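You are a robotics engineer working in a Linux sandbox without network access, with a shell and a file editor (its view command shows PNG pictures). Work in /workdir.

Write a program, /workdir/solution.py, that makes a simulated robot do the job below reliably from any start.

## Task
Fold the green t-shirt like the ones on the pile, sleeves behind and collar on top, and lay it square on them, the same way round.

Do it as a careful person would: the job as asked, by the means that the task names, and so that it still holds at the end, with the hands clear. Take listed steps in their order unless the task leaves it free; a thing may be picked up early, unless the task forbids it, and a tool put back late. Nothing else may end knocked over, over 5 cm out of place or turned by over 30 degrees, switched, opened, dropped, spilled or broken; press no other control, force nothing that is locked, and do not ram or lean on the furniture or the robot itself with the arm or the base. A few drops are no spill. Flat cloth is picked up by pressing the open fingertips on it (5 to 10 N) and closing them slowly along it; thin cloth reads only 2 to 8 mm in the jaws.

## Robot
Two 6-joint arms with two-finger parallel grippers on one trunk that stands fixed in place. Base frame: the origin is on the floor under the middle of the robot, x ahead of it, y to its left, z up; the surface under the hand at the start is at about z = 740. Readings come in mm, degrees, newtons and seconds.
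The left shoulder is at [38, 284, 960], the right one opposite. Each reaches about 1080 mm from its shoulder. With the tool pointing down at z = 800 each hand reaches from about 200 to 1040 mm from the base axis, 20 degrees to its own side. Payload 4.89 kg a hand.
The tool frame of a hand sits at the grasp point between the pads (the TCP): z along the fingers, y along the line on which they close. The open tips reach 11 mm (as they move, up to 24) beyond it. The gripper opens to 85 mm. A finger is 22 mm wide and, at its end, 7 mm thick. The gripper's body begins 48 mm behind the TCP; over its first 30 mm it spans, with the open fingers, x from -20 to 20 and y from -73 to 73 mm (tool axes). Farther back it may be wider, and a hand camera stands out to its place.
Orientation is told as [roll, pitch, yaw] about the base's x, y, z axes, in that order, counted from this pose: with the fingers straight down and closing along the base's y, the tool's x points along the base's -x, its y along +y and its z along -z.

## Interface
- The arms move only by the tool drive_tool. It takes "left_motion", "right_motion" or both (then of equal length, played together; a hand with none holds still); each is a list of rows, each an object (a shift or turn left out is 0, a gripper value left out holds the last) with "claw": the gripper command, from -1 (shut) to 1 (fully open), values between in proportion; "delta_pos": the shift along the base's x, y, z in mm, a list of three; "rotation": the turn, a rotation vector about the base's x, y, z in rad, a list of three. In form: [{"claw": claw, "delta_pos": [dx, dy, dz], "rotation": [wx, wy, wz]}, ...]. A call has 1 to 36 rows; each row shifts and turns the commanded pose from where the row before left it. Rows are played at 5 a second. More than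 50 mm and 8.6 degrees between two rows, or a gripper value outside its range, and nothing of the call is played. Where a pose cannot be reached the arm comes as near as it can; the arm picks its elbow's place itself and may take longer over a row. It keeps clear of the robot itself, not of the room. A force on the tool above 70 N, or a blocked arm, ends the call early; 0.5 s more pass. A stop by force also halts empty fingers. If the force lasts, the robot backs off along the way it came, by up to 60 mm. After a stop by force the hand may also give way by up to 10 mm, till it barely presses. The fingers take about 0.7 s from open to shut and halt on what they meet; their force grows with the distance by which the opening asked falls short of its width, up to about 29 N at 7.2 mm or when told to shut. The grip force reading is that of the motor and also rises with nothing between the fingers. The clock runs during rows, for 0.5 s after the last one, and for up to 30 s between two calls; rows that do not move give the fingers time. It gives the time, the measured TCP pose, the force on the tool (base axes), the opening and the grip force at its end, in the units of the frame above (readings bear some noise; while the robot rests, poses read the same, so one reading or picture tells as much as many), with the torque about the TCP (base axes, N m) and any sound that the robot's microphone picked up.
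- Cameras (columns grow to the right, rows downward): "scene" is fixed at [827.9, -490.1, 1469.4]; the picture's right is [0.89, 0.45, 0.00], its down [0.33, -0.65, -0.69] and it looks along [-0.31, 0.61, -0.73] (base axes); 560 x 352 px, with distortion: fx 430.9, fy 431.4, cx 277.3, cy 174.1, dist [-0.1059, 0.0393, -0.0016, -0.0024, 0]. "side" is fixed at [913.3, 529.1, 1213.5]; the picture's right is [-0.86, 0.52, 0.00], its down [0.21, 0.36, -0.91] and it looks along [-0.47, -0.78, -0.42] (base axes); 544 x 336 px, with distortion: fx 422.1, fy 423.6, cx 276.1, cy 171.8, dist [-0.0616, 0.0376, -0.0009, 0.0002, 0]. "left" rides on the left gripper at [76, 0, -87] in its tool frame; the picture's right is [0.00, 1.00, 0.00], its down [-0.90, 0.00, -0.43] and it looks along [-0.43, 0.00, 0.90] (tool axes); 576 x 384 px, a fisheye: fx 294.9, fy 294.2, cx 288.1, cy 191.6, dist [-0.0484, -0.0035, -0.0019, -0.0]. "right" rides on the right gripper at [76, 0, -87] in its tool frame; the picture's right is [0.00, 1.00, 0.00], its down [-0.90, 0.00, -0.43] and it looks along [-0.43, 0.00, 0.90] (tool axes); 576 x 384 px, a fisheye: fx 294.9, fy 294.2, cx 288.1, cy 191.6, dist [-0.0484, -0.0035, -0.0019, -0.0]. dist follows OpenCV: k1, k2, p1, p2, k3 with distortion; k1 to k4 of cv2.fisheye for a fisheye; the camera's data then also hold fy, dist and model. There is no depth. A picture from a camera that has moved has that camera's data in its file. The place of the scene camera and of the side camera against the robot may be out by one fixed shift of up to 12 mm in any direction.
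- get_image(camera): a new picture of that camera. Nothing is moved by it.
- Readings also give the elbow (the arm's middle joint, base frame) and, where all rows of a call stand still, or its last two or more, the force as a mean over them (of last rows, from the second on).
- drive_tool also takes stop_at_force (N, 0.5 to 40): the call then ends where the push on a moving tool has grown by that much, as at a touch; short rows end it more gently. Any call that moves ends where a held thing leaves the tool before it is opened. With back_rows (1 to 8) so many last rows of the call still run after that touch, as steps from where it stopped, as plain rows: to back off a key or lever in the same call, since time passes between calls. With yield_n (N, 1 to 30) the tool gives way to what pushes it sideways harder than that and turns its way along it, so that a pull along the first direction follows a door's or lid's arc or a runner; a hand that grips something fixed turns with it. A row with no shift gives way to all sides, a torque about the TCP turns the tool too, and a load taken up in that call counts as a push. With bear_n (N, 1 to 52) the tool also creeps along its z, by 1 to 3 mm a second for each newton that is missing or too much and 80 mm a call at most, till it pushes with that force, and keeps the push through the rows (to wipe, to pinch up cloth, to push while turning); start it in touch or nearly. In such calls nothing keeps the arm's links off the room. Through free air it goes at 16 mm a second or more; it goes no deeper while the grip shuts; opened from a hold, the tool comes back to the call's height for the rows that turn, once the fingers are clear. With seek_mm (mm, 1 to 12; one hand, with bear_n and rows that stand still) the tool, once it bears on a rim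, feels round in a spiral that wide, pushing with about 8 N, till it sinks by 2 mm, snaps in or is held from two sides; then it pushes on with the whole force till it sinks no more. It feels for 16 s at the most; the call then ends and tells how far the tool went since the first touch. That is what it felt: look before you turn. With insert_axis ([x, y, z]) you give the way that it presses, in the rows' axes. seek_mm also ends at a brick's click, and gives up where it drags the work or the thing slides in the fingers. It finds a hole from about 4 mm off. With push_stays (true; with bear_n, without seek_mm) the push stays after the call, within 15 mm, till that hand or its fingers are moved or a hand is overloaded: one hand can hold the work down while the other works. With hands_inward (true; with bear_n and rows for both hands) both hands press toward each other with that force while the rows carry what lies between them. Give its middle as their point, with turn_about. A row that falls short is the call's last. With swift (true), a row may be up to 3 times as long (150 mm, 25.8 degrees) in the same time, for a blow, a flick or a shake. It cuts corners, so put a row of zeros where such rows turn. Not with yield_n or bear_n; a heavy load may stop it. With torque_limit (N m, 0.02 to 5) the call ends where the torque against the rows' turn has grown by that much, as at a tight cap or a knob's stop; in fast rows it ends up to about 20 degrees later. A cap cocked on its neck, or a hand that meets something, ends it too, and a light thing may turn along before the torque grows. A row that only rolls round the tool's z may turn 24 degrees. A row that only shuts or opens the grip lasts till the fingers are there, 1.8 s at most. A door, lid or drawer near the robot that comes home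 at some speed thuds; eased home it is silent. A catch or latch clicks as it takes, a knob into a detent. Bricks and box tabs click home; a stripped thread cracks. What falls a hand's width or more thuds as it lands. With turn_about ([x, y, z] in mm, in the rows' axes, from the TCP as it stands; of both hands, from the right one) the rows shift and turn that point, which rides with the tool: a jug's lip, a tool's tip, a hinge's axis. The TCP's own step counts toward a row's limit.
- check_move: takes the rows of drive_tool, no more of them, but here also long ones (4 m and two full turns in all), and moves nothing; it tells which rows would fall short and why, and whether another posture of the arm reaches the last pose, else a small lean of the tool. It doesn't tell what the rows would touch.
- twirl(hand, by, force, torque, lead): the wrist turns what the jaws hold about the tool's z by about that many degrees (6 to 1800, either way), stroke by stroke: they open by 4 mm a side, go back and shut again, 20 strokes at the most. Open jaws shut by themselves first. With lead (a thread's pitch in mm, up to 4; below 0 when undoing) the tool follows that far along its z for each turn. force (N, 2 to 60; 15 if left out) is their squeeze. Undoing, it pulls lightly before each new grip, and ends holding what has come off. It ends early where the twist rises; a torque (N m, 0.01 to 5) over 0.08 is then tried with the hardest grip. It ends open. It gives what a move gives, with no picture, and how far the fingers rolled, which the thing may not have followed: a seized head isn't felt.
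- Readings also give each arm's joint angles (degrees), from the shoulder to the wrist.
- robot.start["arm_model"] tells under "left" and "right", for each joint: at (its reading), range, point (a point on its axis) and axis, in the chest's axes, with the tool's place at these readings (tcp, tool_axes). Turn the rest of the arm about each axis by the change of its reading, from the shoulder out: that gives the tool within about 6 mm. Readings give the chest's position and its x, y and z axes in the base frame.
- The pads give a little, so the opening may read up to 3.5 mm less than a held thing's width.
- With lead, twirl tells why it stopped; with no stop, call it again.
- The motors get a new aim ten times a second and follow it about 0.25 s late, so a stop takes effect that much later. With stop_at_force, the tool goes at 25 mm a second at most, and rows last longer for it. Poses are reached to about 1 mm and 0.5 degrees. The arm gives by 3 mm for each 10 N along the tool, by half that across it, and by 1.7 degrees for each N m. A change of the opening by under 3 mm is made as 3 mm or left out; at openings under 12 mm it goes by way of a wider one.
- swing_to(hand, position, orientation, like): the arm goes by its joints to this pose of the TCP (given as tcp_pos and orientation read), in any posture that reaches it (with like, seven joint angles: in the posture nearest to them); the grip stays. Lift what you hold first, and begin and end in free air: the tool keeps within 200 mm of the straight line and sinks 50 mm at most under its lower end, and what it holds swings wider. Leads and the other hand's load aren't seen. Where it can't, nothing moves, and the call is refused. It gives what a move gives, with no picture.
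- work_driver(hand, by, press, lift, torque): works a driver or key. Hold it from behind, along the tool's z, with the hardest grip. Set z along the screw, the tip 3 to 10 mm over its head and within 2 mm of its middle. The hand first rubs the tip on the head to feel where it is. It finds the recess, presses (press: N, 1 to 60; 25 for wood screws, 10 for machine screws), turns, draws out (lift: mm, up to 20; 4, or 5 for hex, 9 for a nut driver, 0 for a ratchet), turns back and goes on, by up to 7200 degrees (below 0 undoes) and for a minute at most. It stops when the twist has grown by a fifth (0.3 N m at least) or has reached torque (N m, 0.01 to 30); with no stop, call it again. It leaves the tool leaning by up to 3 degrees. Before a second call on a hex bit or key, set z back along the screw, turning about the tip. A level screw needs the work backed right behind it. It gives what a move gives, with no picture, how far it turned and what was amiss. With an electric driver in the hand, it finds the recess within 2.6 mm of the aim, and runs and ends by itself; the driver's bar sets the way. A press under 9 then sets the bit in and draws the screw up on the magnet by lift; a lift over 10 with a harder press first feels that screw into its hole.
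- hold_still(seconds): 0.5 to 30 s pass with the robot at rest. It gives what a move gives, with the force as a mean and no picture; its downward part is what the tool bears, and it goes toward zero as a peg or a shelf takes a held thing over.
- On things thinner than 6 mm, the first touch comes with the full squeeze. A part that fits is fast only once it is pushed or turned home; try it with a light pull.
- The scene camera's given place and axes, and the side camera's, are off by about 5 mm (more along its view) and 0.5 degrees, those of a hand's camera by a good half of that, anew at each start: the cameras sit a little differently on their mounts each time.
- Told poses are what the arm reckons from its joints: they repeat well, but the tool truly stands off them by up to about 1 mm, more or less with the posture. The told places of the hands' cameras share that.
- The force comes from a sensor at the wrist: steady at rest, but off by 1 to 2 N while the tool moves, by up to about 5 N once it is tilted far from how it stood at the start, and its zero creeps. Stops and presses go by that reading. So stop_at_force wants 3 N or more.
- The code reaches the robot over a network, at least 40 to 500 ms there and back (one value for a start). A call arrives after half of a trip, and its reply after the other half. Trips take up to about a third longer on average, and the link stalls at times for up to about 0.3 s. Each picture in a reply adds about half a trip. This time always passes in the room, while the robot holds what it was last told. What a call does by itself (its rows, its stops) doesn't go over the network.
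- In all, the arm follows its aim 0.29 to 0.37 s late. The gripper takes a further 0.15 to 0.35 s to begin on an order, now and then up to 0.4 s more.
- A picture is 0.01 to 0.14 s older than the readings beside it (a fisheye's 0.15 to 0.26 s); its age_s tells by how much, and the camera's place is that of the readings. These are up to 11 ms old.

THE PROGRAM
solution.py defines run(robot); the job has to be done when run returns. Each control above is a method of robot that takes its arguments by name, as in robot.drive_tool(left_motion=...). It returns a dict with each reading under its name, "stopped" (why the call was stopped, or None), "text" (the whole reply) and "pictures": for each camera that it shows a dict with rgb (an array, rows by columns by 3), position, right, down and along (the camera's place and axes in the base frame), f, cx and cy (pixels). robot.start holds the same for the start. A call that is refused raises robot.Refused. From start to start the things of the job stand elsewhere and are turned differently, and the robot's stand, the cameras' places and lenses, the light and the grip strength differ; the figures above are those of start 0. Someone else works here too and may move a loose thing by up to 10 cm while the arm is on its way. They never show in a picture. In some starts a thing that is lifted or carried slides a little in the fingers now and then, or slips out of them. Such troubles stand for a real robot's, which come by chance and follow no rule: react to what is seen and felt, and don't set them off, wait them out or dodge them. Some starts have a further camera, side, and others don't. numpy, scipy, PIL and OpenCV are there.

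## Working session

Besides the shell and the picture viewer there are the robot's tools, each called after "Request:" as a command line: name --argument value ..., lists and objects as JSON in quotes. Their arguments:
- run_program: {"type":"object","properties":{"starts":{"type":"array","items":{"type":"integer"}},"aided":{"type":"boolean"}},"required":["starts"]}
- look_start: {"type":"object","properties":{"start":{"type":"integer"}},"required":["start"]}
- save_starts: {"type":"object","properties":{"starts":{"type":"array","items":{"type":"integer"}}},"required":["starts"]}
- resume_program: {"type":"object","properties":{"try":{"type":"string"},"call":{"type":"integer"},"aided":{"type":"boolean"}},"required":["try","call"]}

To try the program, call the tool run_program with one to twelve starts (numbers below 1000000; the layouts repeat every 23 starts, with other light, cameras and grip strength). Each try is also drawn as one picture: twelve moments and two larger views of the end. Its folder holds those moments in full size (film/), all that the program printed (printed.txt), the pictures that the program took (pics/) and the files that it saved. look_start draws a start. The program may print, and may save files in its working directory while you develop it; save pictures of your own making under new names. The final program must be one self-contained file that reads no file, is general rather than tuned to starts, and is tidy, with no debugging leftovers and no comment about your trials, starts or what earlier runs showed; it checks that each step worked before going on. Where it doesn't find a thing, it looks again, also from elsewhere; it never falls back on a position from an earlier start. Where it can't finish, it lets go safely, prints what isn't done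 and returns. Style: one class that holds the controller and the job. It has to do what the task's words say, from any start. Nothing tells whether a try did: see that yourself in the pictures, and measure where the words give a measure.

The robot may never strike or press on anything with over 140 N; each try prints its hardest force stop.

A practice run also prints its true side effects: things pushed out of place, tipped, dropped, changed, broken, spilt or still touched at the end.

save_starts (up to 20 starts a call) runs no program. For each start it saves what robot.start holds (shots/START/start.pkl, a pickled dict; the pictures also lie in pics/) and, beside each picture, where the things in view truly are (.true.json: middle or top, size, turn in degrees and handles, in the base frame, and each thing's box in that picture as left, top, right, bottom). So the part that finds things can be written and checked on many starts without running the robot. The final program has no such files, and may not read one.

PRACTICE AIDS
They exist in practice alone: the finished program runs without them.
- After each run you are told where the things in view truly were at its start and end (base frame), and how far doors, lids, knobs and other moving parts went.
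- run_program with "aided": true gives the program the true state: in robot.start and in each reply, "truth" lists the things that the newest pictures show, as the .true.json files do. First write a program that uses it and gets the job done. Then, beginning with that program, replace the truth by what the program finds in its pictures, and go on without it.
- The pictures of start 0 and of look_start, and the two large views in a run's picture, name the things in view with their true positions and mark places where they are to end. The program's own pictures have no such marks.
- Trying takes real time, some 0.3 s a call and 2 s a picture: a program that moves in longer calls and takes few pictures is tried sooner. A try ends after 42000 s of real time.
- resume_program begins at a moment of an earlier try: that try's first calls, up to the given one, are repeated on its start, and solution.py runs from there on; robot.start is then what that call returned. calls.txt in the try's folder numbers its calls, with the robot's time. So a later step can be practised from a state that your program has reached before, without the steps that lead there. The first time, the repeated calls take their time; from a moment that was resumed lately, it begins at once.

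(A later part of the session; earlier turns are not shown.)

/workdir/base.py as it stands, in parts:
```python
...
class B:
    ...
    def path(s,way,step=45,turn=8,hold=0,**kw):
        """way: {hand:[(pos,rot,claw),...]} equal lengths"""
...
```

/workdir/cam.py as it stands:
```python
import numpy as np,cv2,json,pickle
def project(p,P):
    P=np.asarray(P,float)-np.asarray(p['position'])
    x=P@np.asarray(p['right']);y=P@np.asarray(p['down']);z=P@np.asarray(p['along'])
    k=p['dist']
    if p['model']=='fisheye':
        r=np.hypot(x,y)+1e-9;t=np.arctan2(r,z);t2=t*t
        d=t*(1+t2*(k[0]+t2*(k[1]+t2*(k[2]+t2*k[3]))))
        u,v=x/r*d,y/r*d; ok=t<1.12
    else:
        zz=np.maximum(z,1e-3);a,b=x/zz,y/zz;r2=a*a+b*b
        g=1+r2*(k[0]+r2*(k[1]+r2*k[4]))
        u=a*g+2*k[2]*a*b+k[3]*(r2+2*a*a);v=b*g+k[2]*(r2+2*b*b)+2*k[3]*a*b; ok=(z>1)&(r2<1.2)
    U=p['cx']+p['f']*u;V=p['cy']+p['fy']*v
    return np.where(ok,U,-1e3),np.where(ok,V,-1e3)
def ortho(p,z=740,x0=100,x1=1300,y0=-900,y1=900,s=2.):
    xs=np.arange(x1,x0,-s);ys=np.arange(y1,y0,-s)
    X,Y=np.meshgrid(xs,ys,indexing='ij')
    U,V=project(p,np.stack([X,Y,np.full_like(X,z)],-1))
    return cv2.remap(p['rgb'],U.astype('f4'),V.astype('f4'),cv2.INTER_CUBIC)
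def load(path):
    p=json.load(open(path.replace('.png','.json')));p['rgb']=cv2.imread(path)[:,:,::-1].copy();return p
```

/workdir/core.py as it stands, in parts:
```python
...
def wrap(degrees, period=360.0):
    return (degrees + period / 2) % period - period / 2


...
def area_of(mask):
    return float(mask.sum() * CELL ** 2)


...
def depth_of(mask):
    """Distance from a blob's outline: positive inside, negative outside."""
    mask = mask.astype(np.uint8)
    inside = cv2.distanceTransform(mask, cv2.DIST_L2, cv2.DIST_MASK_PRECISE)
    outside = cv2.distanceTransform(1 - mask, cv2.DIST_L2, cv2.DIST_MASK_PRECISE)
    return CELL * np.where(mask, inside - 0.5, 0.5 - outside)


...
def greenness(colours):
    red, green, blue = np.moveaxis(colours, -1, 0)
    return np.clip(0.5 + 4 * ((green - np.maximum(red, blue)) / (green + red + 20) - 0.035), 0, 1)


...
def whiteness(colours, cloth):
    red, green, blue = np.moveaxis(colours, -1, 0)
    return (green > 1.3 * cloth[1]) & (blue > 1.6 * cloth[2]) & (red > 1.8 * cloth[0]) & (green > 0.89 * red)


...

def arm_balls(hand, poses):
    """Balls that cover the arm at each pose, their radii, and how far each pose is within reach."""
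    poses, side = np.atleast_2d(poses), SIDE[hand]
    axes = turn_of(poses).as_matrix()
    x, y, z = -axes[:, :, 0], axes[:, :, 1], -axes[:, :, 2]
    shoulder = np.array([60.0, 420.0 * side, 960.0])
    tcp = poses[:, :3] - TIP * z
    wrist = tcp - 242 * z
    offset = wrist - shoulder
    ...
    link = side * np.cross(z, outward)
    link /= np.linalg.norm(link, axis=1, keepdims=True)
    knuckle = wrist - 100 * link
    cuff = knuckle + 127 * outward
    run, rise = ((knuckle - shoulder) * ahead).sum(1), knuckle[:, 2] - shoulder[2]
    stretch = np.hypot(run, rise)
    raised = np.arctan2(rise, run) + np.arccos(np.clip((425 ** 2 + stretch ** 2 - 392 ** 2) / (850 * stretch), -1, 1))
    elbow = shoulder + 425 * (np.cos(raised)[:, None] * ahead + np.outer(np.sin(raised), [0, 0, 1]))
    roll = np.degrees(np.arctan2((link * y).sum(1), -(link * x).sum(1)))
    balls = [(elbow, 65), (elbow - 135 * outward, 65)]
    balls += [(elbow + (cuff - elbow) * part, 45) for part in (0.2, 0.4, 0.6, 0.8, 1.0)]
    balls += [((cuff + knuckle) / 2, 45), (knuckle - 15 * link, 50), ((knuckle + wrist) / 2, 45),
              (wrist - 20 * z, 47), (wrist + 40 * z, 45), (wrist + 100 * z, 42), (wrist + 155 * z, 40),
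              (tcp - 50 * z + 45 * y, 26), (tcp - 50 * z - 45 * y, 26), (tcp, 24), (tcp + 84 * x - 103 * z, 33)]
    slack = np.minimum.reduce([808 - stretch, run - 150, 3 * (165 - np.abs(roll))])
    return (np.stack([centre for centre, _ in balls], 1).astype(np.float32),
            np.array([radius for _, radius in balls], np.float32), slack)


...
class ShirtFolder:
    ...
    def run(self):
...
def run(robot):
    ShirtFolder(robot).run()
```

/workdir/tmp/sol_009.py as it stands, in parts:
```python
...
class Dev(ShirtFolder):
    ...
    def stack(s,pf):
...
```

View /workdir/tmp/a.png

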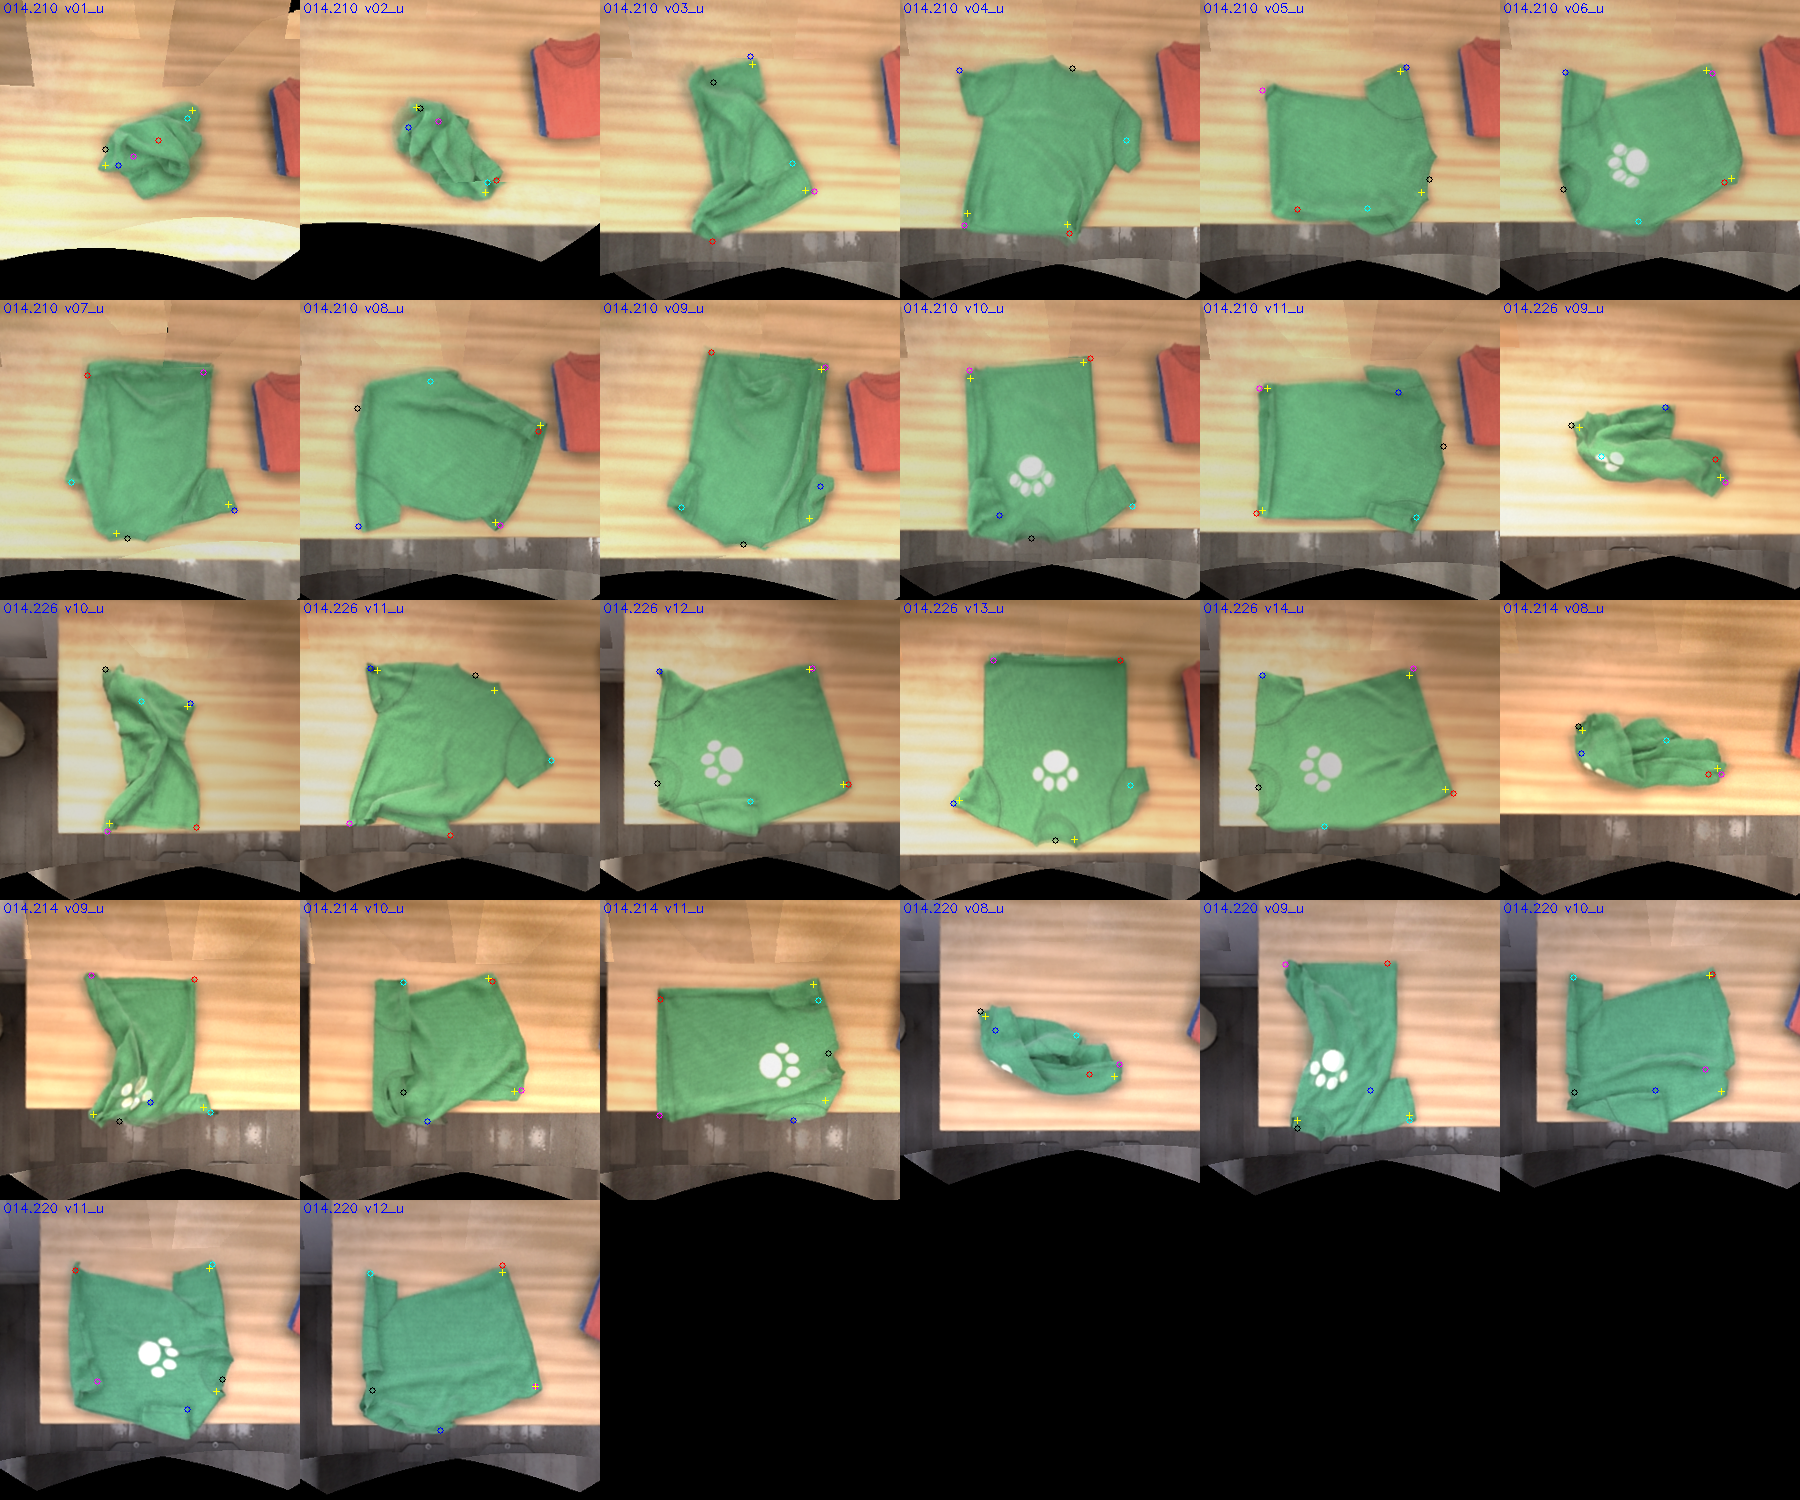

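```bash
cd /workdir; for s in 219 227; do echo == $s; grep -vE '^\s+(~|\^)|grasp_force|ft_torque|chest|elbow|Traceback|super\(\)|raise Set|finger_gap' runs/014_start$s/tb.txt | cut -c1-260 | head -62; done; grep -A9 'fold 3' runs/014_start227/log.txt | cut -c1-250;  grep -A12 'fold 3' runs/014_start219/log.txt | cut -c1-250
```

```text
== 219
  File "solution.py", line 1111, in attempt
    action()
  File "solution.py", line 1210, in step
  File "solution.py", line 1123, in step
    self.advance()
  File "solution.py", line 1103, in advance
    self.fold_half(mask, frame)
  File "solution.py", line 940, in fold_half
    if not any(self.turn_over([(corner + inset * way, crease) for corner in corners], way,
                              lean=45.0, drop=26.0, opening=32.0, height=8.0, apart=-3.0) for inset in (13, 28, 45)):
  File "solution.py", line 940, in <genexpr>
    if not any(self.turn_over([(corner + inset * way, crease) for corner in corners], way,
                              lean=45.0, drop=26.0, opening=32.0, height=8.0, apart=-3.0) for inset in (13, 28, 45)):
  File "solution.py", line 891, in turn_over
    self.lift_along(plan, 5, 32)
  File "solution.py", line 653, in lift_along
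    self.move({hand: track[1:last + 1] for hand, track in plan.items()}, step=step, rest=1)
  File "solution.py", line 1190, in move
  File "solution.py", line 350, in move
<run_path>.Setback: a hand did not get where it was sent
t: 166.9
left_tcp_pos: [541.4, 50.6, 859.6]
left_orientation: [48.3, 2.6, -93.4]
left_wrist_force: [2.3, -2.3, 1.6]
left_joint angles: [34.2, 33.4, 0.0, 124.5, 201.2, 114.1, -70.1]
right_tcp_pos: [576.5, -49.8, 886.5]
right_orientation: [-28.9, -2.4, 86.9]
right_wrist_force: [0.5, 0.3, 0.6]
right_joint angles: [28.3, 24.5, 0.0, 113.9, 164.6, 102.7, -60.9]
left joints allow a turn about the tool's z of: [100.0, -240.0]
right joints allow a turn about the tool's z of: [230.0, -110.0]
  File "solution.py", line 1111, in attempt
    action()
  File "solution.py", line 1210, in step
  File "solution.py", line 1123, in step
    self.advance()
  File "solution.py", line 1090, in advance
    frame, folded = (None, None) if face_up else self.recognise(mask)
  File "solution.py", line 1176, in recognise
<run_path>.Setback: STOPFLAT
t: 356.0
left_tcp_pos: [677.8, 275.2, 1194.4]
left_orientation: [0.0, -0.2, 0.3]
left_wrist_force: [-1.0, 0.3, 0.6]
left_joint angles: [1.0, 18.5, 0.0, 60.8, 79.4, 90.0, 1.3]
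right_tcp_pos: [679.0, -45.1, 1194.8]
right_orientation: [-0.2, -0.1, 0.1]
right_wrist_force: [-0.2, 0.3, 0.7]
right_joint angles: [20.6, 34.3, 0.0, 37.0, 71.4, 90.2, 20.5]
left joints allow a turn about the tool's z of: [170.0, -170.0]
right joints allow a turn about the tool's z of: [150.0, -190.0]
== 227
  File "solution.py", line 1111, in attempt
    action()
  File "solution.py", line 1210, in step
  File "solution.py", line 1123, in step
    self.advance()
  File "solution.py", line 1105, in advance
    self.fold_side(mask, frame if folded else self.through_collar(mask, frame), -1 if folded else 1)
  File "solution.py", line 915, in fold_side
    if not (self.turn_over(folds, **manner) or all(self.turn_over([fold], **manner) for fold in folds)):
  File "solution.py", line 915, in <genexpr>
    if not (self.turn_over(folds, **manner) or all(self.turn_over([fold], **manner) for fold in folds)):
  File "solution.py", line 890, in turn_over
    self.pinch(plan, {hand: way for hand in plan}, opening, height)
  File "solution.py", line 1184, in pinch
  File "solution.py", line 632, in pinch
    poses = {hand: pose + [*self.drift_at(hand, pose[:2], pose[2] + height), 0, 0, 0, 0] for hand, pose in poses.items()}
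  File "solution.py", line 624, in drift_at
<run_path>.Setback: the cloth is not where it was seen
t: 128.0
left_tcp_pos: [776.3, 477.9, 849.1]
left_orientation: [0.0, -0.1, -1.6]
left_wrist_force: [-0.3, -0.5, -0.2]
left_joint angles: [-15.4, 39.1, 0.0, 81.4, 120.6, 90.0, -17.0]
right_tcp_pos: [429.5, -430.4, 1123.7]
right_orientation: [-0.2, 0.0, 0.0]
right_wrist_force: [1.0, 0.2, -0.5]
right_joint angles: [-22.7, -20.4, 0.0, 109.3, 89.1, 90.2, -22.7]
left joints allow a turn about the tool's z of: [150.0, -190.0]
right joints allow a turn about the tool's z of: [190.0, -150.0]
  File "solution.py", line 653, in lift_along
    self.move({hand: track[1:last + 1] for hand, track in plan.items()}, step=step, rest=1)
  File "solution.py", line 1190, in move
  File "solution.py", line 350, in move
<run_path>.Setback: a hand did not get where it was sent

During handling of the above exception, another exception occurred:

  File "solution.py", line 1111, in attempt
    action()
  File "solution.py", line 1210, in step
  File "solution.py", line 1123, in step
    self.advance()
  File "solution.py", line 1103, in advance
    self.fold_half(mask, frame)
  File "solution.py", line 940, in fold_half
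    if not any(self.turn_over([(corner + inset * way, crease) for corner in corners], way,
                              lean=45.0, drop=26.0, opening=32.0, height=8.0, apart=-3.0) for inset in (13, 28, 45)):
  File "solution.py", line 940, in <genexpr>
    if not any(self.turn_over([(corner + inset * way, crease) for corner in corners], way,
                              lean=45.0, drop=26.0, opening=32.0, height=8.0, apart=-3.0) for inset in (13, 28, 45)):
  File "solution.py", line 891, in turn_over
    self.lift_along(plan, 5, 32)
  File "solution.py", line 658, in lift_along
    self.move({hand: track[passed:] if passed > 3 else [*track[passed:0:-1], track[0] + [0, 0, 14, 0, 0, 0]]
               for hand, track in plan.items()}, step=step)
  File "solution.py", line 1190, in move
  File "solution.py", line 350, in move
<run_path>.Setback: a hand did not get where it was sent
t: 149.3
left_tcp_pos: [438.6, 418.8, 830.8]
left_orientation: [15.9, -15.4, -92.8]
left_wrist_force: [0.9, -0.3, 1.1]
[133s w3598] fold 3 of 3
[133s w3598] plan {'right': [[783, 284, 740, 89, -1, -40], [532, 291, 874, 89, -22, 0], [413, 293, 766, 89, -45, 1]], 'left': [[786, 410, 740, -91, 0, 0], [533, 411, 875, -91, -29, 1], [414, 413, 766, -91, -16, 16]]}
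[144s w3737] pinched r 2.9 z749 l 2.3 z745
[149s w3987] setback: a hand did not get where it was sent
[150s w4022] setback: a move ended early (stopped in row 1 (left hand): the arm was blocked (arm near the other arm); the commanded pose is now the measured one)
[151s w4056] setback: a move ended early (stopped in row 1 (left hand): the arm was blocked (arm near the other arm); the commanded pose is now the measured one)
[151s w4056] let go l 2.3 r 2.9 
[160s w4252] pile [582.  20.  16.] [219. 176.] top 794 table 294 996 788 | red [590.0, 20.0] -75.0 blue [599.0, 33.0] -78.0
[163s w4265] laying it on the pile
[163s w4265] view 6 packet area 41 top 800.0 open 0.29
[141s w3845] fold 3 of 3
[141s w3845] plan {'right': [[945, -56, 740, 90, 0, -30], [691, -53, 876, 90, -29, 0], [571, -53, 766, 90, -33, 0]], 'left': [[945, 55, 740, -90, 0, 30], [691, 52, 876, -90, -12, 0], [571, 52, 766, -90, -45, 0]]}
[154s w4036] pinched r 2.9 z747 l 5.7 z753
[161s w4492] gaps l 2.9 r 2.3 z 775 pull 1.6
[161s w4492] let go r 2.3 l 2.9 
[167s w4773] setback: a hand did not get where it was sent
[173s w4807] pile [ 818. -337.  -26.] [220. 178.] top 788 table 494 1197 438 | red [822.0, -338.0] -116.0 blue [831.0, -334.0] -119.0
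[184s w4842] slid [180 110] [ 859. -356.  845.  -26.    0.    0.] | red [713.0, -292.0] -114.0 blue [721.0, -287.0] -116.0
[190s w4858] pile [ 708. -291.  -23.] [220. 177.] top 788 table 494 1197 438 | red [713.0, -292.0] -114.0 blue [721.0, -287.0] -116.0
[195s w4872] laying it on the pile
[195s w4872] view 6 packet area 41 top 783.0 open 0.29
[195s w4872] packet [620.  -8. 175.] [220. 202.]
[195s w4876] plan {'left': [[732, 62, 740, 85, 12, -1], [848, -266, 965, 67, -30, 30], [662, -186, 802, 67, 0, 12]], 'right': [[719, -94, 740, 85, 10, -21], [786, -409, 965, 67, 0, 0], [600, -330, 802, 67, 0, 0]]}
```

```bash
cd /workdir; cat t6.py; cat mockall.sh; ls runs/014_start215/pics | tail -30
```

```text
import glob,sys,re,numpy as np,cv2,core as C
# offline: new pick_grips on looping dumps, and the print test on all dumps
class R: start={'t':0}
def make(d):
    f=C.ShirtFolder(R);f.near,f.far,f.left_edge=d['table'];p=d['pile'];f.pile,f.pile_size,f.pile_top=p[:3],p[3:5],p[5];f.width=1.39*p[3];return f
if sys.argv[1]=='print':
    out=[]
    for F in sorted(glob.glob('runs/01[12]*/v*.npz')+glob.glob('runs/009*/v*.npz')):
        d=np.load(F);inner=C.depth_of(d['mask'])>8;im=d['im'].astype('f4');a=C.area_of(C.whiteness(im,np.median(im[inner],0))&inner);out.append((F.split('_')[-1][:-4],a,F))
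    for tag in('flat','side','strip','packet','done'):
        v=sorted((a,F[5:]) for t,a,F in out if t==tag);print(tag,len(v),v[:3] if tag=='done' else v[-3:])
else:
    for k,(s,n) in enumerate([(161,11),(161,20),(161,29),(165,9),(165,11),(165,13),(165,17),(178,12),(178,14),(178,17),(163,9),(163,10),(166,10),(171,10),(173,12),(173,14)]):
        F=glob.glob(f'runs/012_start{s}/v{n:02d}_*.npz')[0];d=dict(np.load(F));f=make(d);L=open(f'runs/012_start{s}/log.txt').read();L=L[:L.index(f'view {n} ')]
        m=re.findall(r'lay \(array\(\[(.*?)\]\), (\w+)\)',L)[-1];f.last_lay=np.array(eval(m[0])),m[1]=='True';f.chance=np.random.default_rng(k)
        d['pts'],hem=f.pick_grips(d['mask']);np.savez(f'tmp/pk/{k:02d}_{s}{"H"*hem}.npz',**d)
#!/bin/bash
# mockall.sh layouts... : runs the mock on two cores
printf '%s\n' "$@" | OMP_NUM_THREADS=1 OPENBLAS_NUM_THREADS=1 xargs -P 2 -n 1 python3 /workdir/mock.py 2>&1
157_left.json
157_left.png
158_right.json
158_right.png
174_left.json
174_left.png
175_right.json
175_right.png
177_left.json
177_left.png
178_right.json
178_right.png
192_left.json
192_left.png
193_right.json
193_right.png
195_right.json
195_right.png
197_right.json
197_right.png
203_scene.json
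203_scene.png
205_right.json
205_right.png
207_right.json
207_right.png
209_scene.json
209_scene.png
210_side.json
210_side.png
```

```bash
cd /workdir; cat > t7.py <<'E'
import glob,numpy as np,cv2,core as C,json
from scipy import ndimage
rows=[]
for F in sorted(glob.glob('runs/01[124]*/v*.npz')):
    d=np.load(F);m=d['mask'];im=d['im'].astype('f4');dep=C.depth_of(m);inner=dep>8
    cloth=np.median(im[inner],0);hole=inner&(C.greenness(im)<0.5)&(im[...,1]>0.8*cloth[1])
    core=ndimage.binary_erosion(hole,iterations=2)
    wood=np.median(im[(dep<-15)&(dep>-50)&(im[...,0]>im[...,1])],0)
    if core.sum()>40:
        p=np.median(im[core],0);rows.append((F[5:].replace('_start','.')[:-4],C.area_of(hole),C.area_of(C.whiteness(im,cloth)&inner),cloth,p,wood))
rows.sort(key=lambda r:r[2]/r[1])
print(len(rows))
for r in rows[:32]: print(r[0],r[1],r[2],r[3].astype(int),r[4].astype(int),(r[4]/r[3]).round(2),round(r[4][1]/r[4][0],2),'wood',(r[5]/r[3]).round(2),round(r[5][1]/r[5][0],2))
R=np.array([np.r_[r[4]/r[3],r[4][1]/r[4][0],r[4][2]/r[4][0],r[5]/r[3],r[5][1]/r[5][0],r[5][2]/r[5][0]] for r in rows]);print(np.percentile(R,[0,5,50,95,100],axis=0).round(2))
E
python3 t7.py
```

```text
95
012.173/v14_u 3592.0 0.0 [132 203 141] [252 252 250] [1.91 1.24 1.77] 1.0 wood [1.92 1.1  1.17] 0.88
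012.173/v15_u 3884.0 0.0 [135 209 145] [254 253 251] [1.88 1.21 1.73] 1.0 wood [1.04 0.58 0.79] 0.87
014.210/v06_u 3320.0 0.0 [119 198 141] [254 254 254] [2.13 1.28 1.8 ] 1.0 wood [2.13 1.06 1.12] 0.83
014.226/v12_u 3972.0 0.0 [128 202 135] [246 243 243] [1.92 1.2  1.8 ] 0.99 wood [1.91 1.01 1.1 ] 0.84
014.226/v14_u 3988.0 0.0 [126 199 132] [236 233 233] [1.87 1.17 1.77] 0.99 wood [1.87 0.99 1.09] 0.84
011.150/v04_u 3680.0 380.0 [108 185 135] [230 237 241] [2.13 1.28 1.79] 1.03 wood [2.   1.03 1.11] 0.88
014.210/v10_u 3136.0 872.0 [118 196 139] [254 254 254] [2.15 1.3  1.83] 1.0 wood [2.12 1.06 1.12] 0.83
012.163/v10_u 708.0 424.0 [107 180 136] [242 242 231] [2.26 1.35 1.7 ] 1.0 wood [2.2  1.17 1.26] 0.89
012.181/v04_side 816.0 620.0 [ 60 104  64] [209 187 153] [3.48 1.8  2.4 ] 0.89 wood [2.73 1.19 1.3 ] 0.76
012.181/v02_u 2728.0 2092.0 [ 66 114  70] [225 202 162] [3.41 1.77 2.31] 0.9 wood [2.59 1.15 1.27] 0.77
014.213/v07_done 3644.0 3184.0 [ 80 131  89] [231 211 177] [2.89 1.61 1.99] 0.91 wood [2.11 0.98 1.04] 0.76
012.171/v10_u 3752.0 3300.0 [ 91 145 101] [254 246 227] [2.79 1.7  2.25] 0.97 wood [2.48 1.17 1.29] 0.75
014.214/v09_u 1904.0 1700.0 [102 160 107] [230 233 210] [2.25 1.46 1.96] 1.01 wood [2.26 1.09 1.23] 0.76
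012.165/v29_done 4320.0 3928.0 [ 92 140  90] [254 247 215] [2.76 1.76 2.39] 0.97 wood [2.35 1.09 1.18] 0.71
011.158/v02_u 684.0 624.0 [ 85 143 104] [237 232 208] [2.79 1.62 2.  ] 0.98 wood [2.4  1.13 1.22] 0.79
012.173/v20_done 3752.0 3448.0 [110 165 117] [254 254 244] [2.31 1.54 2.09] 1.0 wood [2.18 1.08 1.15] 0.74
014.209/v07_done 4112.0 3864.0 [ 85 136  96] [251 235 210] [2.95 1.73 2.19] 0.94 wood [1.81 0.83 0.85] 0.73
012.181/v03_flat 4292.0 4172.0 [ 64 110  67] [228 205 167] [3.56 1.86 2.49] 0.9 wood [2.58 1.13 1.25] 0.75
011.141/v02_u 2636.0 2584.0 [106 184 136] [233 252 254] [2.2  1.37 1.87] 1.08 wood [2.16 1.14 1.21] 0.92
012.165/v23_u 2968.0 2924.0 [ 81 130  83] [242 235 197] [2.99 1.81 2.37] 0.97 wood [2.43 1.1  1.19] 0.73
012.165/v07_done 4112.0 4052.0 [ 92 139  89] [254 250 210] [2.76 1.8  2.36] 0.98 wood [2.28 1.08 1.17] 0.71
011.152/v07_done 3648.0 3600.0 [ 73 122  89] [219 210 191] [3.   1.72 2.15] 0.96 wood [2.21 1.03 1.08] 0.78
012.171/v11_u 3232.0 3204.0 [107 166 119] [253 252 245] [2.36 1.52 2.06] 1.0 wood [2.11 1.04 1.13] 0.77
012.170/v02_u 2308.0 2296.0 [ 92 156 110] [254 253 249] [2.76 1.62 2.26] 1.0 wood [1.95 0.92 0.98] 0.8
012.169/v08_done 3812.0 3836.0 [108 170 117] [254 254 250] [2.35 1.49 2.14] 1.0 wood [2.12 1.02 1.08] 0.76
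014.209/v09_u 1948.0 1964.0 [ 73 120  84] [223 204 176] [3.05 1.7  2.1 ] 0.92 wood [2.22 1.02 1.14] 0.75
012.173/v07_done 3884.0 3920.0 [115 173 122] [254 254 254] [2.21 1.47 2.08] 1.0 wood [2.15 1.06 1.12] 0.74
012.173/v08_u 1952.0 1972.0 [115 172 122] [249 249 244] [2.17 1.45 2.  ] 1.0 wood [2.01 1.03 1.09] 0.77
012.178/v02_u 3104.0 3136.0 [ 92 165 130] [250 251 251] [2.72 1.52 1.93] 1.0 wood [2.17 1.04 1.11] 0.86
014.214/v07_done 3968.0 4016.0 [111 173 113] [254 254 253] [2.29 1.47 2.24] 1.0 wood [2.17 1.04 1.11] 0.75
012.169/v09_done 3844.0 3900.0 [105 165 114] [254 253 241] [2.42 1.53 2.11] 1.0 wood [2.13 1.02 1.08] 0.75
014.220/v11_u 3852.0 3920.0 [ 90 158 126] [249 249 249] [2.77 1.58 1.98] 1.0 wood [2.18 1.01 1.09] 0.82
[[1.87 1.17 1.7  0.89 0.72 1.04 0.58 0.79 0.71 0.49]
 [2.05 1.28 1.8  0.93 0.78 1.92 0.94 0.99 0.74 0.51]
 [2.79 1.66 2.19 1.   0.96 2.2  1.04 1.12 0.79 0.61]
 [3.49 1.94 2.52 1.02 1.02 2.51 1.17 1.27 0.87 0.71]
 [3.82 1.99 2.6  1.09 1.09 2.73 1.25 1.32 0.92 0.81]]
```

```bash
cd /workdir; python3 - <<'E'
s=open('core.py').read()
old='''    red, green, blue = np.moveaxis(colours, -1, 0)
    return (green > 1.3 * cloth[1]) & (blue > 1.6 * cloth[2]) & (red > 1.8 * cloth[0]) & (green > 0.89 * red)
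'''
new='''    return (colours > cloth * [1.55, 1.05, 1.5]).all(-1)
'''
assert old in s
open('core.py','w').write(s.replace(old,new))
E
cat > t8.py <<'E'
import glob,numpy as np,cv2,core as C,json
out=[]
for F in sorted(glob.glob('runs/01[124]*/v*.npz')+glob.glob('runs/009*/v*.npz')):
    d=np.load(F);inner=C.depth_of(d['mask'])>8;im=d['im'].astype('f4');cl=np.median(im[inner],0);a=C.area_of(C.whiteness(im,cl)&inner)
    hole=C.area_of(inner&(C.greenness(im)<0.5)&(im[...,1]>0.8*cl[1]))
    out.append((F.split('_')[-1][:-4],a,F[5:].replace('_start','.')[:-4],hole))
for tag in('flat','side','strip','packet','done'):
    v=sorted((a,F) for t,a,F,h in out if t==tag and F[:3]!='009');print(tag,len(v),v[:3] if tag=='done' else v[-3:])
print([(a,h,F) for t,a,F,h in out if t=='u' and abs(a-h)>500])
E
python3 t8.py
python3 - <<'E'
import sys;sys.path.insert(0,'/workdir')
import numpy as np,core as C
src=open('/workdir/core.py').read().replace("    return (np.stack([centre for centre, _ in balls], 1)","    print(roll.round(),(np.degrees(swing)-poses[:,3]).round())\n    return (np.stack([centre for centre, _ in balls], 1)")
g={};exec(src,g)
for h in('left','right'):
    g['arm_balls'](h,np.array([[600,100,1000,y,0,0] for y in(-200,-150,-60,0,60,150,200)]+[[600,100,900,y,-45,20] for y in(-150,0,150)],float))
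E
```

```text
flat 52 [(2436.0, '011.138/v03_flat'), (2948.0, '012.164/v03_flat'), (4556.0, '012.181/v03_flat')]
side 43 [(796.0, '012.181/v04_side'), (800.0, '012.164/v04_side'), (1304.0, '011.138/v04_side')]
strip 44 [(2184.0, '011.138/v05_strip'), (2424.0, '014.219/v05_strip'), (3112.0, '012.164/v05_strip')]
packet 42 [(0.0, '014.227/v06_packet'), (0.0, '014.228/v06_packet'), (16.0, '014.219/v06_packet')]
done 46 [(0.0, '012.181/v07_done'), (3628.0, '014.213/v07_done'), (3792.0, '012.178/v30_done')]
[(812.0, 0.0, '009.71/v05_u'), (576.0, 0.0, '009.77/v02_u'), (1756.0, 0.0, '009.91/v02_u'), (616.0, 0.0, '009.98/v02_u'), (876.0, 0.0, '009.98/v03_u'), (3328.0, 0.0, '011.138/v02_u'), (4388.0, 3680.0, '011.150/v04_u'), (4752.0, 3612.0, '012.161/v04_u'), (3900.0, 3088.0, '012.161/v35_u'), (2384.0, 1780.0, '012.163/v09_u'), (3568.0, 2980.0, '012.163/v12_u'), (3724.0, 1608.0, '012.166/v08_u'), (4120.0, 3168.0, '012.166/v11_u'), (2908.0, 1952.0, '012.173/v08_u'), (3336.0, 1608.0, '012.173/v09_u'), (1212.0, 220.0, '012.178/v08_u'), (1312.0, 172.0, '012.178/v09_u'), (1452.0, 192.0, '012.178/v10_u'), (2604.0, 1948.0, '014.209/v09_u'), (4184.0, 3320.0, '014.210/v06_u'), (4148.0, 3136.0, '014.210/v10_u'), (520.0, 0.0, '014.212/v02_u'), (3944.0, 2960.0, '014.213/v09_u'), (4368.0, 3712.0, '014.213/v10_u'), (4764.0, 4216.0, '014.214/v11_u'), (4176.0, 3444.0, '014.215/v09_u'), (840.0, 0.0, '014.219/v02_u'), (1208.0, 0.0, '014.219/v08_u'), (5820.0, 3792.0, '014.219/v09_u'), (604.0, 0.0, '014.223/v02_u'), (4668.0, 3860.0, '014.223/v09_u'), (4684.0, 3972.0, '014.226/v12_u'), (4692.0, 3900.0, '014.226/v13_u'), (4520.0, 3988.0, '014.226/v14_u'), (4368.0, 2804.0, '014.227/v09_u'), (4656.0, 3700.0, '014.228/v09_u')]
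[-178.  132.   42.  -18.  -78. -168.  142.  132.  -18. -168.] [ 182.  132.   42.  -18.  -78. -168. -218.  134.  -16. -166.]
[-126. -176.   94.   34.  -26. -116. -166. -170.   40. -110.] [ 234.  184.   94.   34.  -26. -116. -166.  198.   48. -102.]
```

```bash
cd /workdir; python3 - <<'E'
s=open('core.py').read()
s=s.replace('''    return (colours > cloth * [1.55, 1.05, 1.5]).all(-1)
''','''    return (colours > cloth * [1.55, 1.05, 1.5]).all(-1) & (greenness(colours) < 0.6)
''')
old='''    roll = np.degrees(np.arctan2((link * y).sum(1), -(link * x).sum(1)))
'''
new='''    upright_roll = np.degrees(swing) - poses[:, 3]
    roll = upright_roll + wrap(np.degrees(np.arctan2((link * y).sum(1), -(link * x).sum(1))) - upright_roll)
'''
assert old in s
open('core.py','w').write(s.replace(old,new))
E
python3 t8.py; python3 crop.py 2>&1 | tail -1; cat crop.py; ls runs/014_start215/pics/ | grep -E 'scene|side' | grep png | tr '\n' ' '
```

```text
flat 52 [(0.0, '014.228/v03_flat'), (0.0, '014.228/v10_flat'), (4532.0, '012.181/v03_flat')]
side 43 [(0.0, '014.227/v04_side'), (0.0, '014.228/v04_side'), (780.0, '012.181/v04_side')]
strip 44 [(0.0, '014.226/v06_strip'), (0.0, '014.227/v05_strip'), (0.0, '014.228/v05_strip')]
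packet 42 [(0.0, '014.226/v07_packet'), (0.0, '014.227/v06_packet'), (0.0, '014.228/v06_packet')]
done 46 [(0.0, '012.181/v07_done'), (3452.0, '014.213/v07_done'), (3664.0, '011.144/v07_done')]
[(4336.0, 3680.0, '011.150/v04_u'), (4260.0, 3612.0, '012.161/v04_u'), (3500.0, 2980.0, '012.163/v12_u'), (2428.0, 1608.0, '012.166/v08_u'), (3804.0, 3168.0, '012.166/v11_u'), (2672.0, 1952.0, '012.173/v08_u'), (2400.0, 1608.0, '012.173/v09_u'), (4032.0, 3320.0, '014.210/v06_u'), (3904.0, 3136.0, '014.210/v10_u'), (3548.0, 2960.0, '014.213/v09_u'), (4240.0, 3712.0, '014.213/v10_u'), (4116.0, 3444.0, '014.215/v09_u'), (4532.0, 3972.0, '014.226/v12_u'), (4536.0, 3900.0, '014.226/v13_u'), (3844.0, 2804.0, '014.227/v09_u'), (4540.0, 3700.0, '014.228/v09_u')]
IndexError: list index out of range
import sys,json,cv2,numpy as np
from cam import *
# crop.py out cols size halfmm  file:x,y,z ...   crop round a projected base point
out,cols,size,half=sys.argv[1],int(sys.argv[2]),int(sys.argv[3]),float(sys.argv[4]);ims=[]
for a in sys.argv[5:]:
    f,p=a.split(':');p=np.array(p.split(','),float);J=json.load(open(f.replace('.png','.json')));im=cv2.imread(f)
    r=p-np.array(J['position']);x,y,z=(r@np.array(J[k]) for k in('right','down','along'));u,v=J['cx']+J['f']*x/z,J['cy']+J['f']*y/z;k=size/2/(J['f']*half/z)
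    o=cv2.warpAffine(im,np.array([[k,0,size/2-k*u],[0,k,size*.375-k*v]]),(size,int(size*.75)),flags=cv2.INTER_CUBIC)
    cv2.putText(o,f.split('/')[1].replace('_start','.')+' '+f.split('/')[-1][:-4],(3,12),0,.42,(0,255,255),1);ims.append(o)
while len(ims)%cols: ims.append(np.zeros_like(ims[0]))
cv2.imwrite(out,np.vstack([np.hstack(ims[i:i+cols]) for i in range(0,len(ims),cols)]),[1,90])
000_scene.png 000_side.png 093_scene.png 094_side.png 107_scene.png 125_scene.png 126_side.png 128_scene.png 129_side.png 137_scene.png 138_side.png 203_scene.png 209_scene.png 210_side.png 
```

```bash
cd /workdir; python3 - <<'E'
import glob,json,numpy as np,subprocess,re
args=[]
for s in(209,212,213,215,219,220,223,227):
    d=np.load(glob.glob(f'runs/014_start{s}/v*done.npz')[0]);t=float(d['t']);p=d['pile']
    for cam in('scene','side'):
        fs=sorted(glob.glob(f'runs/014_start{s}/pics/*_{cam}.png'))
        if not fs: continue
        calls={int(l.split()[0].rstrip(':.')):l for l in open(f'runs/014_start{s}/calls.txt') if l[0].isdigit()}
        def tt(f):
            l=calls.get(int(f.split('/')[-1][:3]),'');m=re.search(r'(\d+\.?\d*) s',l);return float(m.group(1)) if m else 0
        f=min(fs,key=lambda f:abs(tt(f)-t-1));args.append(f'{f}:{p[0]:.0f},{p[1]:.0f},790')
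print(args);subprocess.run(['python3','crop.py','tmp/a.png','4','440','190']+args)
E
```

```text
['runs/014_start209/pics/107_scene.png:566,-467,790', 'runs/014_start209/pics/125_side.png:566,-467,790', 'runs/014_start212/pics/105_scene.png:685,-380,790', 'runs/014_start212/pics/124_side.png:685,-380,790', 'runs/014_start213/pics/110_scene.png:757,-429,790', 'runs/014_start213/pics/097_side.png:757,-429,790', 'runs/014_start215/pics/107_scene.png:771,-370,790', 'runs/014_start215/pics/126_side.png:771,-370,790', 'runs/014_start219/pics/110_scene.png:708,-291,790', 'runs/014_start219/pics/097_side.png:708,-291,790', 'runs/014_start220/pics/110_scene.png:668,-344,790', 'runs/014_start220/pics/097_side.png:668,-344,790', 'runs/014_start223/pics/094_scene.png:607,-367,790', 'runs/014_start223/pics/095_side.png:607,-367,790', 'runs/014_start227/pics/099_scene.png:582,20,790', 'runs/014_start227/pics/100_side.png:582,20,790']
```

View /workdir/tmp/a.png

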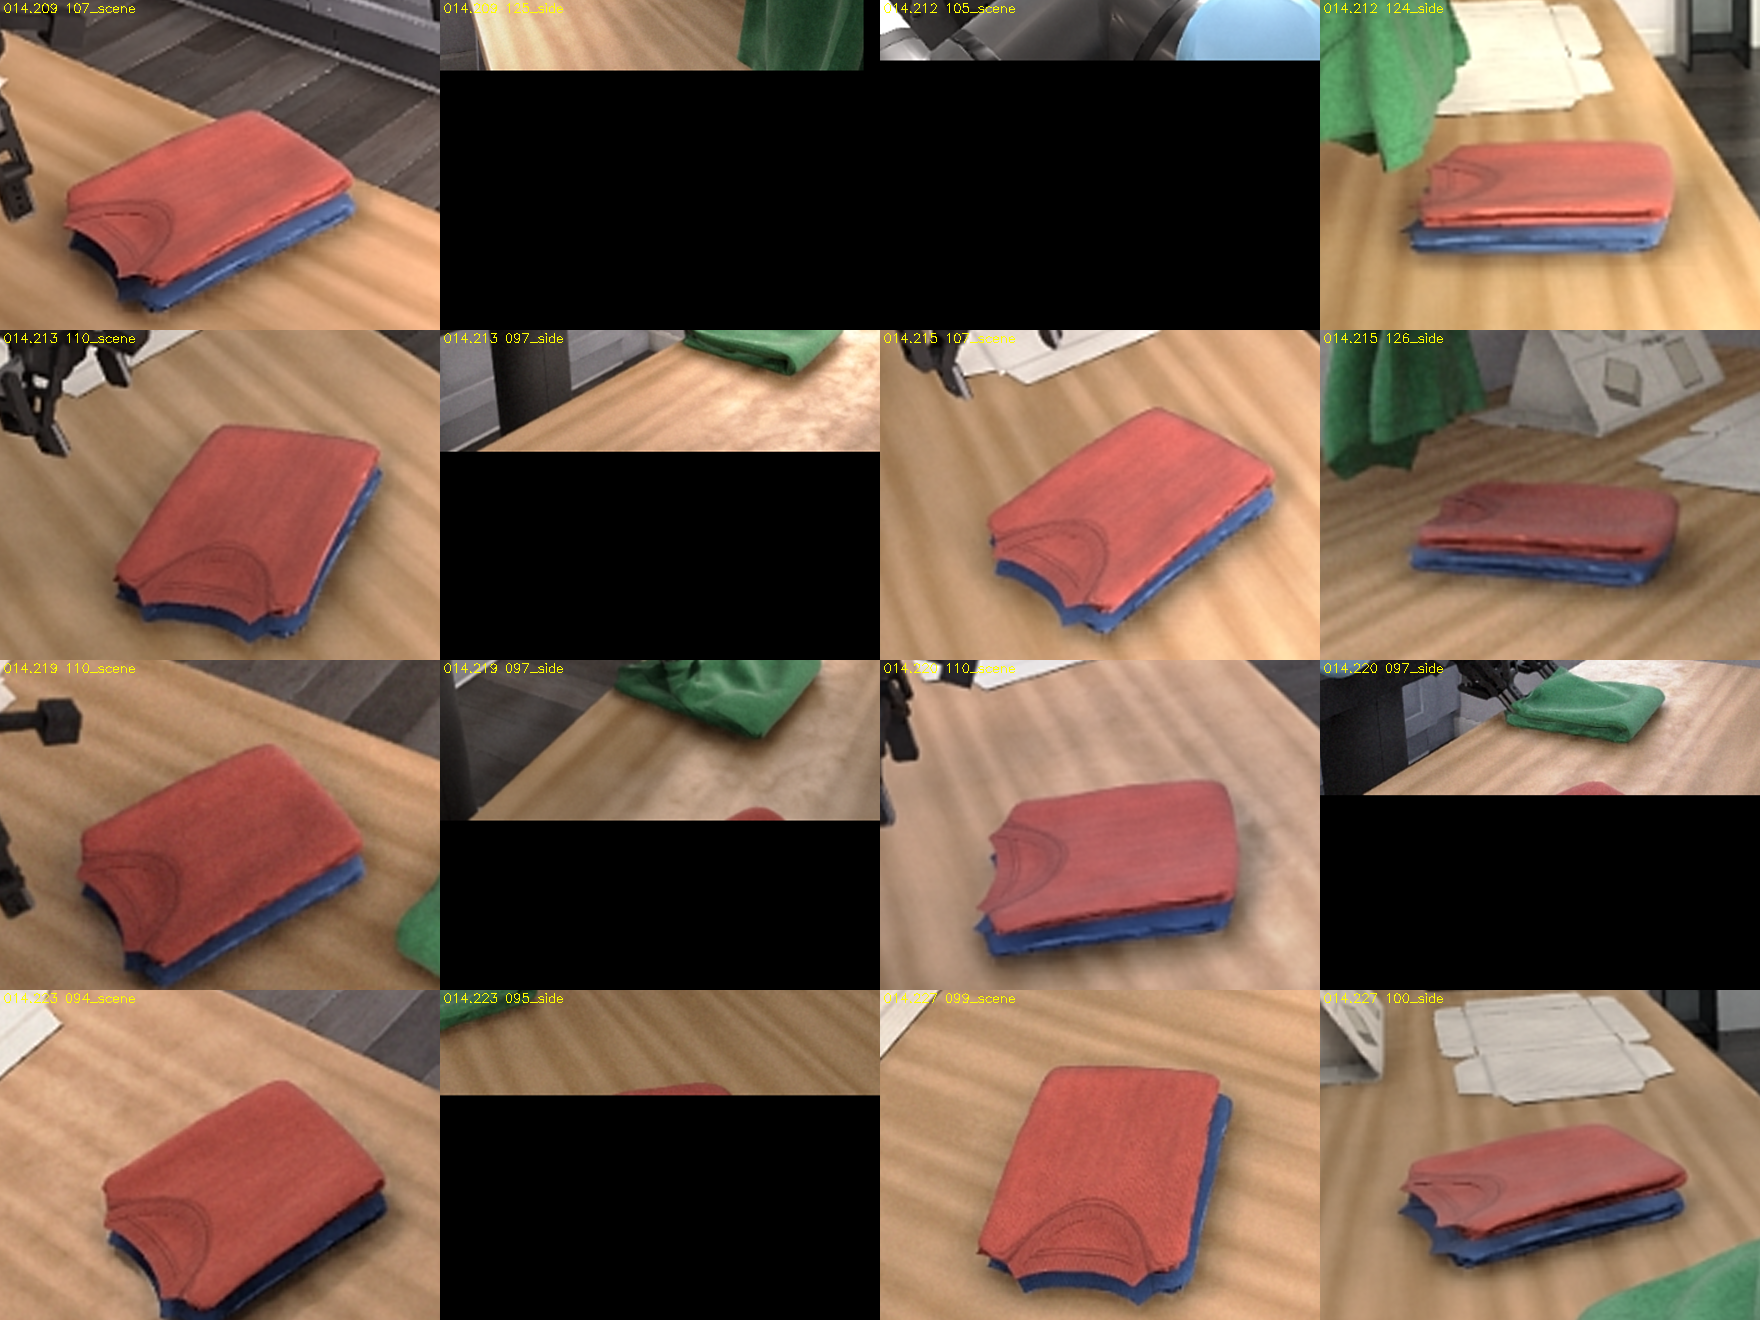

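```bash
cd /workdir; sed -n 128,140p runs/014_start215/calls.txt | cut -c1-120; python3 - <<'E'
import glob,json,numpy as np,subprocess,re
args=[]
for s in(209,212,213,214,215,219,220,223,226,227,228):
    d=np.load(glob.glob(f'runs/014_start{s}/v*done.npz')[0]);p=d['pile']
    fs=sorted(glob.glob(f'runs/014_start{s}/pics/*.png'));k=[i for i in range(2,len(fs)) if 'scene' in fs[i] and 'right' in fs[i-1] and 'right' in fs[i-2] and int(fs[i].split('/')[-1][:3])>100]
    i=k[0];args.append(f'{fs[i]}:{p[0]:.0f},{p[1]:.0f},790')
    if s in(212,215,227,228,226) and 'side' in fs[i+1]: args.append(f'{fs[i+1]}:{p[0]:.0f},{p[1]:.0f},790')
print(args);subprocess.run(['python3','crop.py','tmp/a.png','4','440','190']+args)
E
```

```text
128 253.5 s drive_tool
129 253.7 s get_image
130 254.3 s get_image
131 256.2 s drive_tool
132 259.2 s drive_tool
133 263.3 s drive_tool
134 264.8 s drive_tool
135 266.3 s drive_tool
136 267.8 s drive_tool
137 269.3 s drive_tool
138 270.8 s drive_tool
139 272.4 s drive_tool
140 277.8 s drive_tool
['runs/014_start209/pics/107_scene.png:566,-467,790', 'runs/014_start212/pics/105_scene.png:685,-380,790', 'runs/014_start213/pics/110_scene.png:757,-429,790', 'runs/014_start214/pics/129_scene.png:719,-378,790', 'runs/014_start215/pics/107_scene.png:771,-370,790', 'runs/014_start219/pics/110_scene.png:708,-291,790', 'runs/014_start220/pics/110_scene.png:668,-344,790', 'runs/014_start223/pics/127_scene.png:607,-367,790', 'runs/014_start226/pics/120_scene.png:720,-384,790', 'runs/014_start227/pics/131_scene.png:582,20,790', 'runs/014_start227/pics/132_side.png:582,20,790', 'runs/014_start228/pics/125_scene.png:542,-326,790', 'runs/014_start228/pics/126_side.png:542,-326,790']
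```

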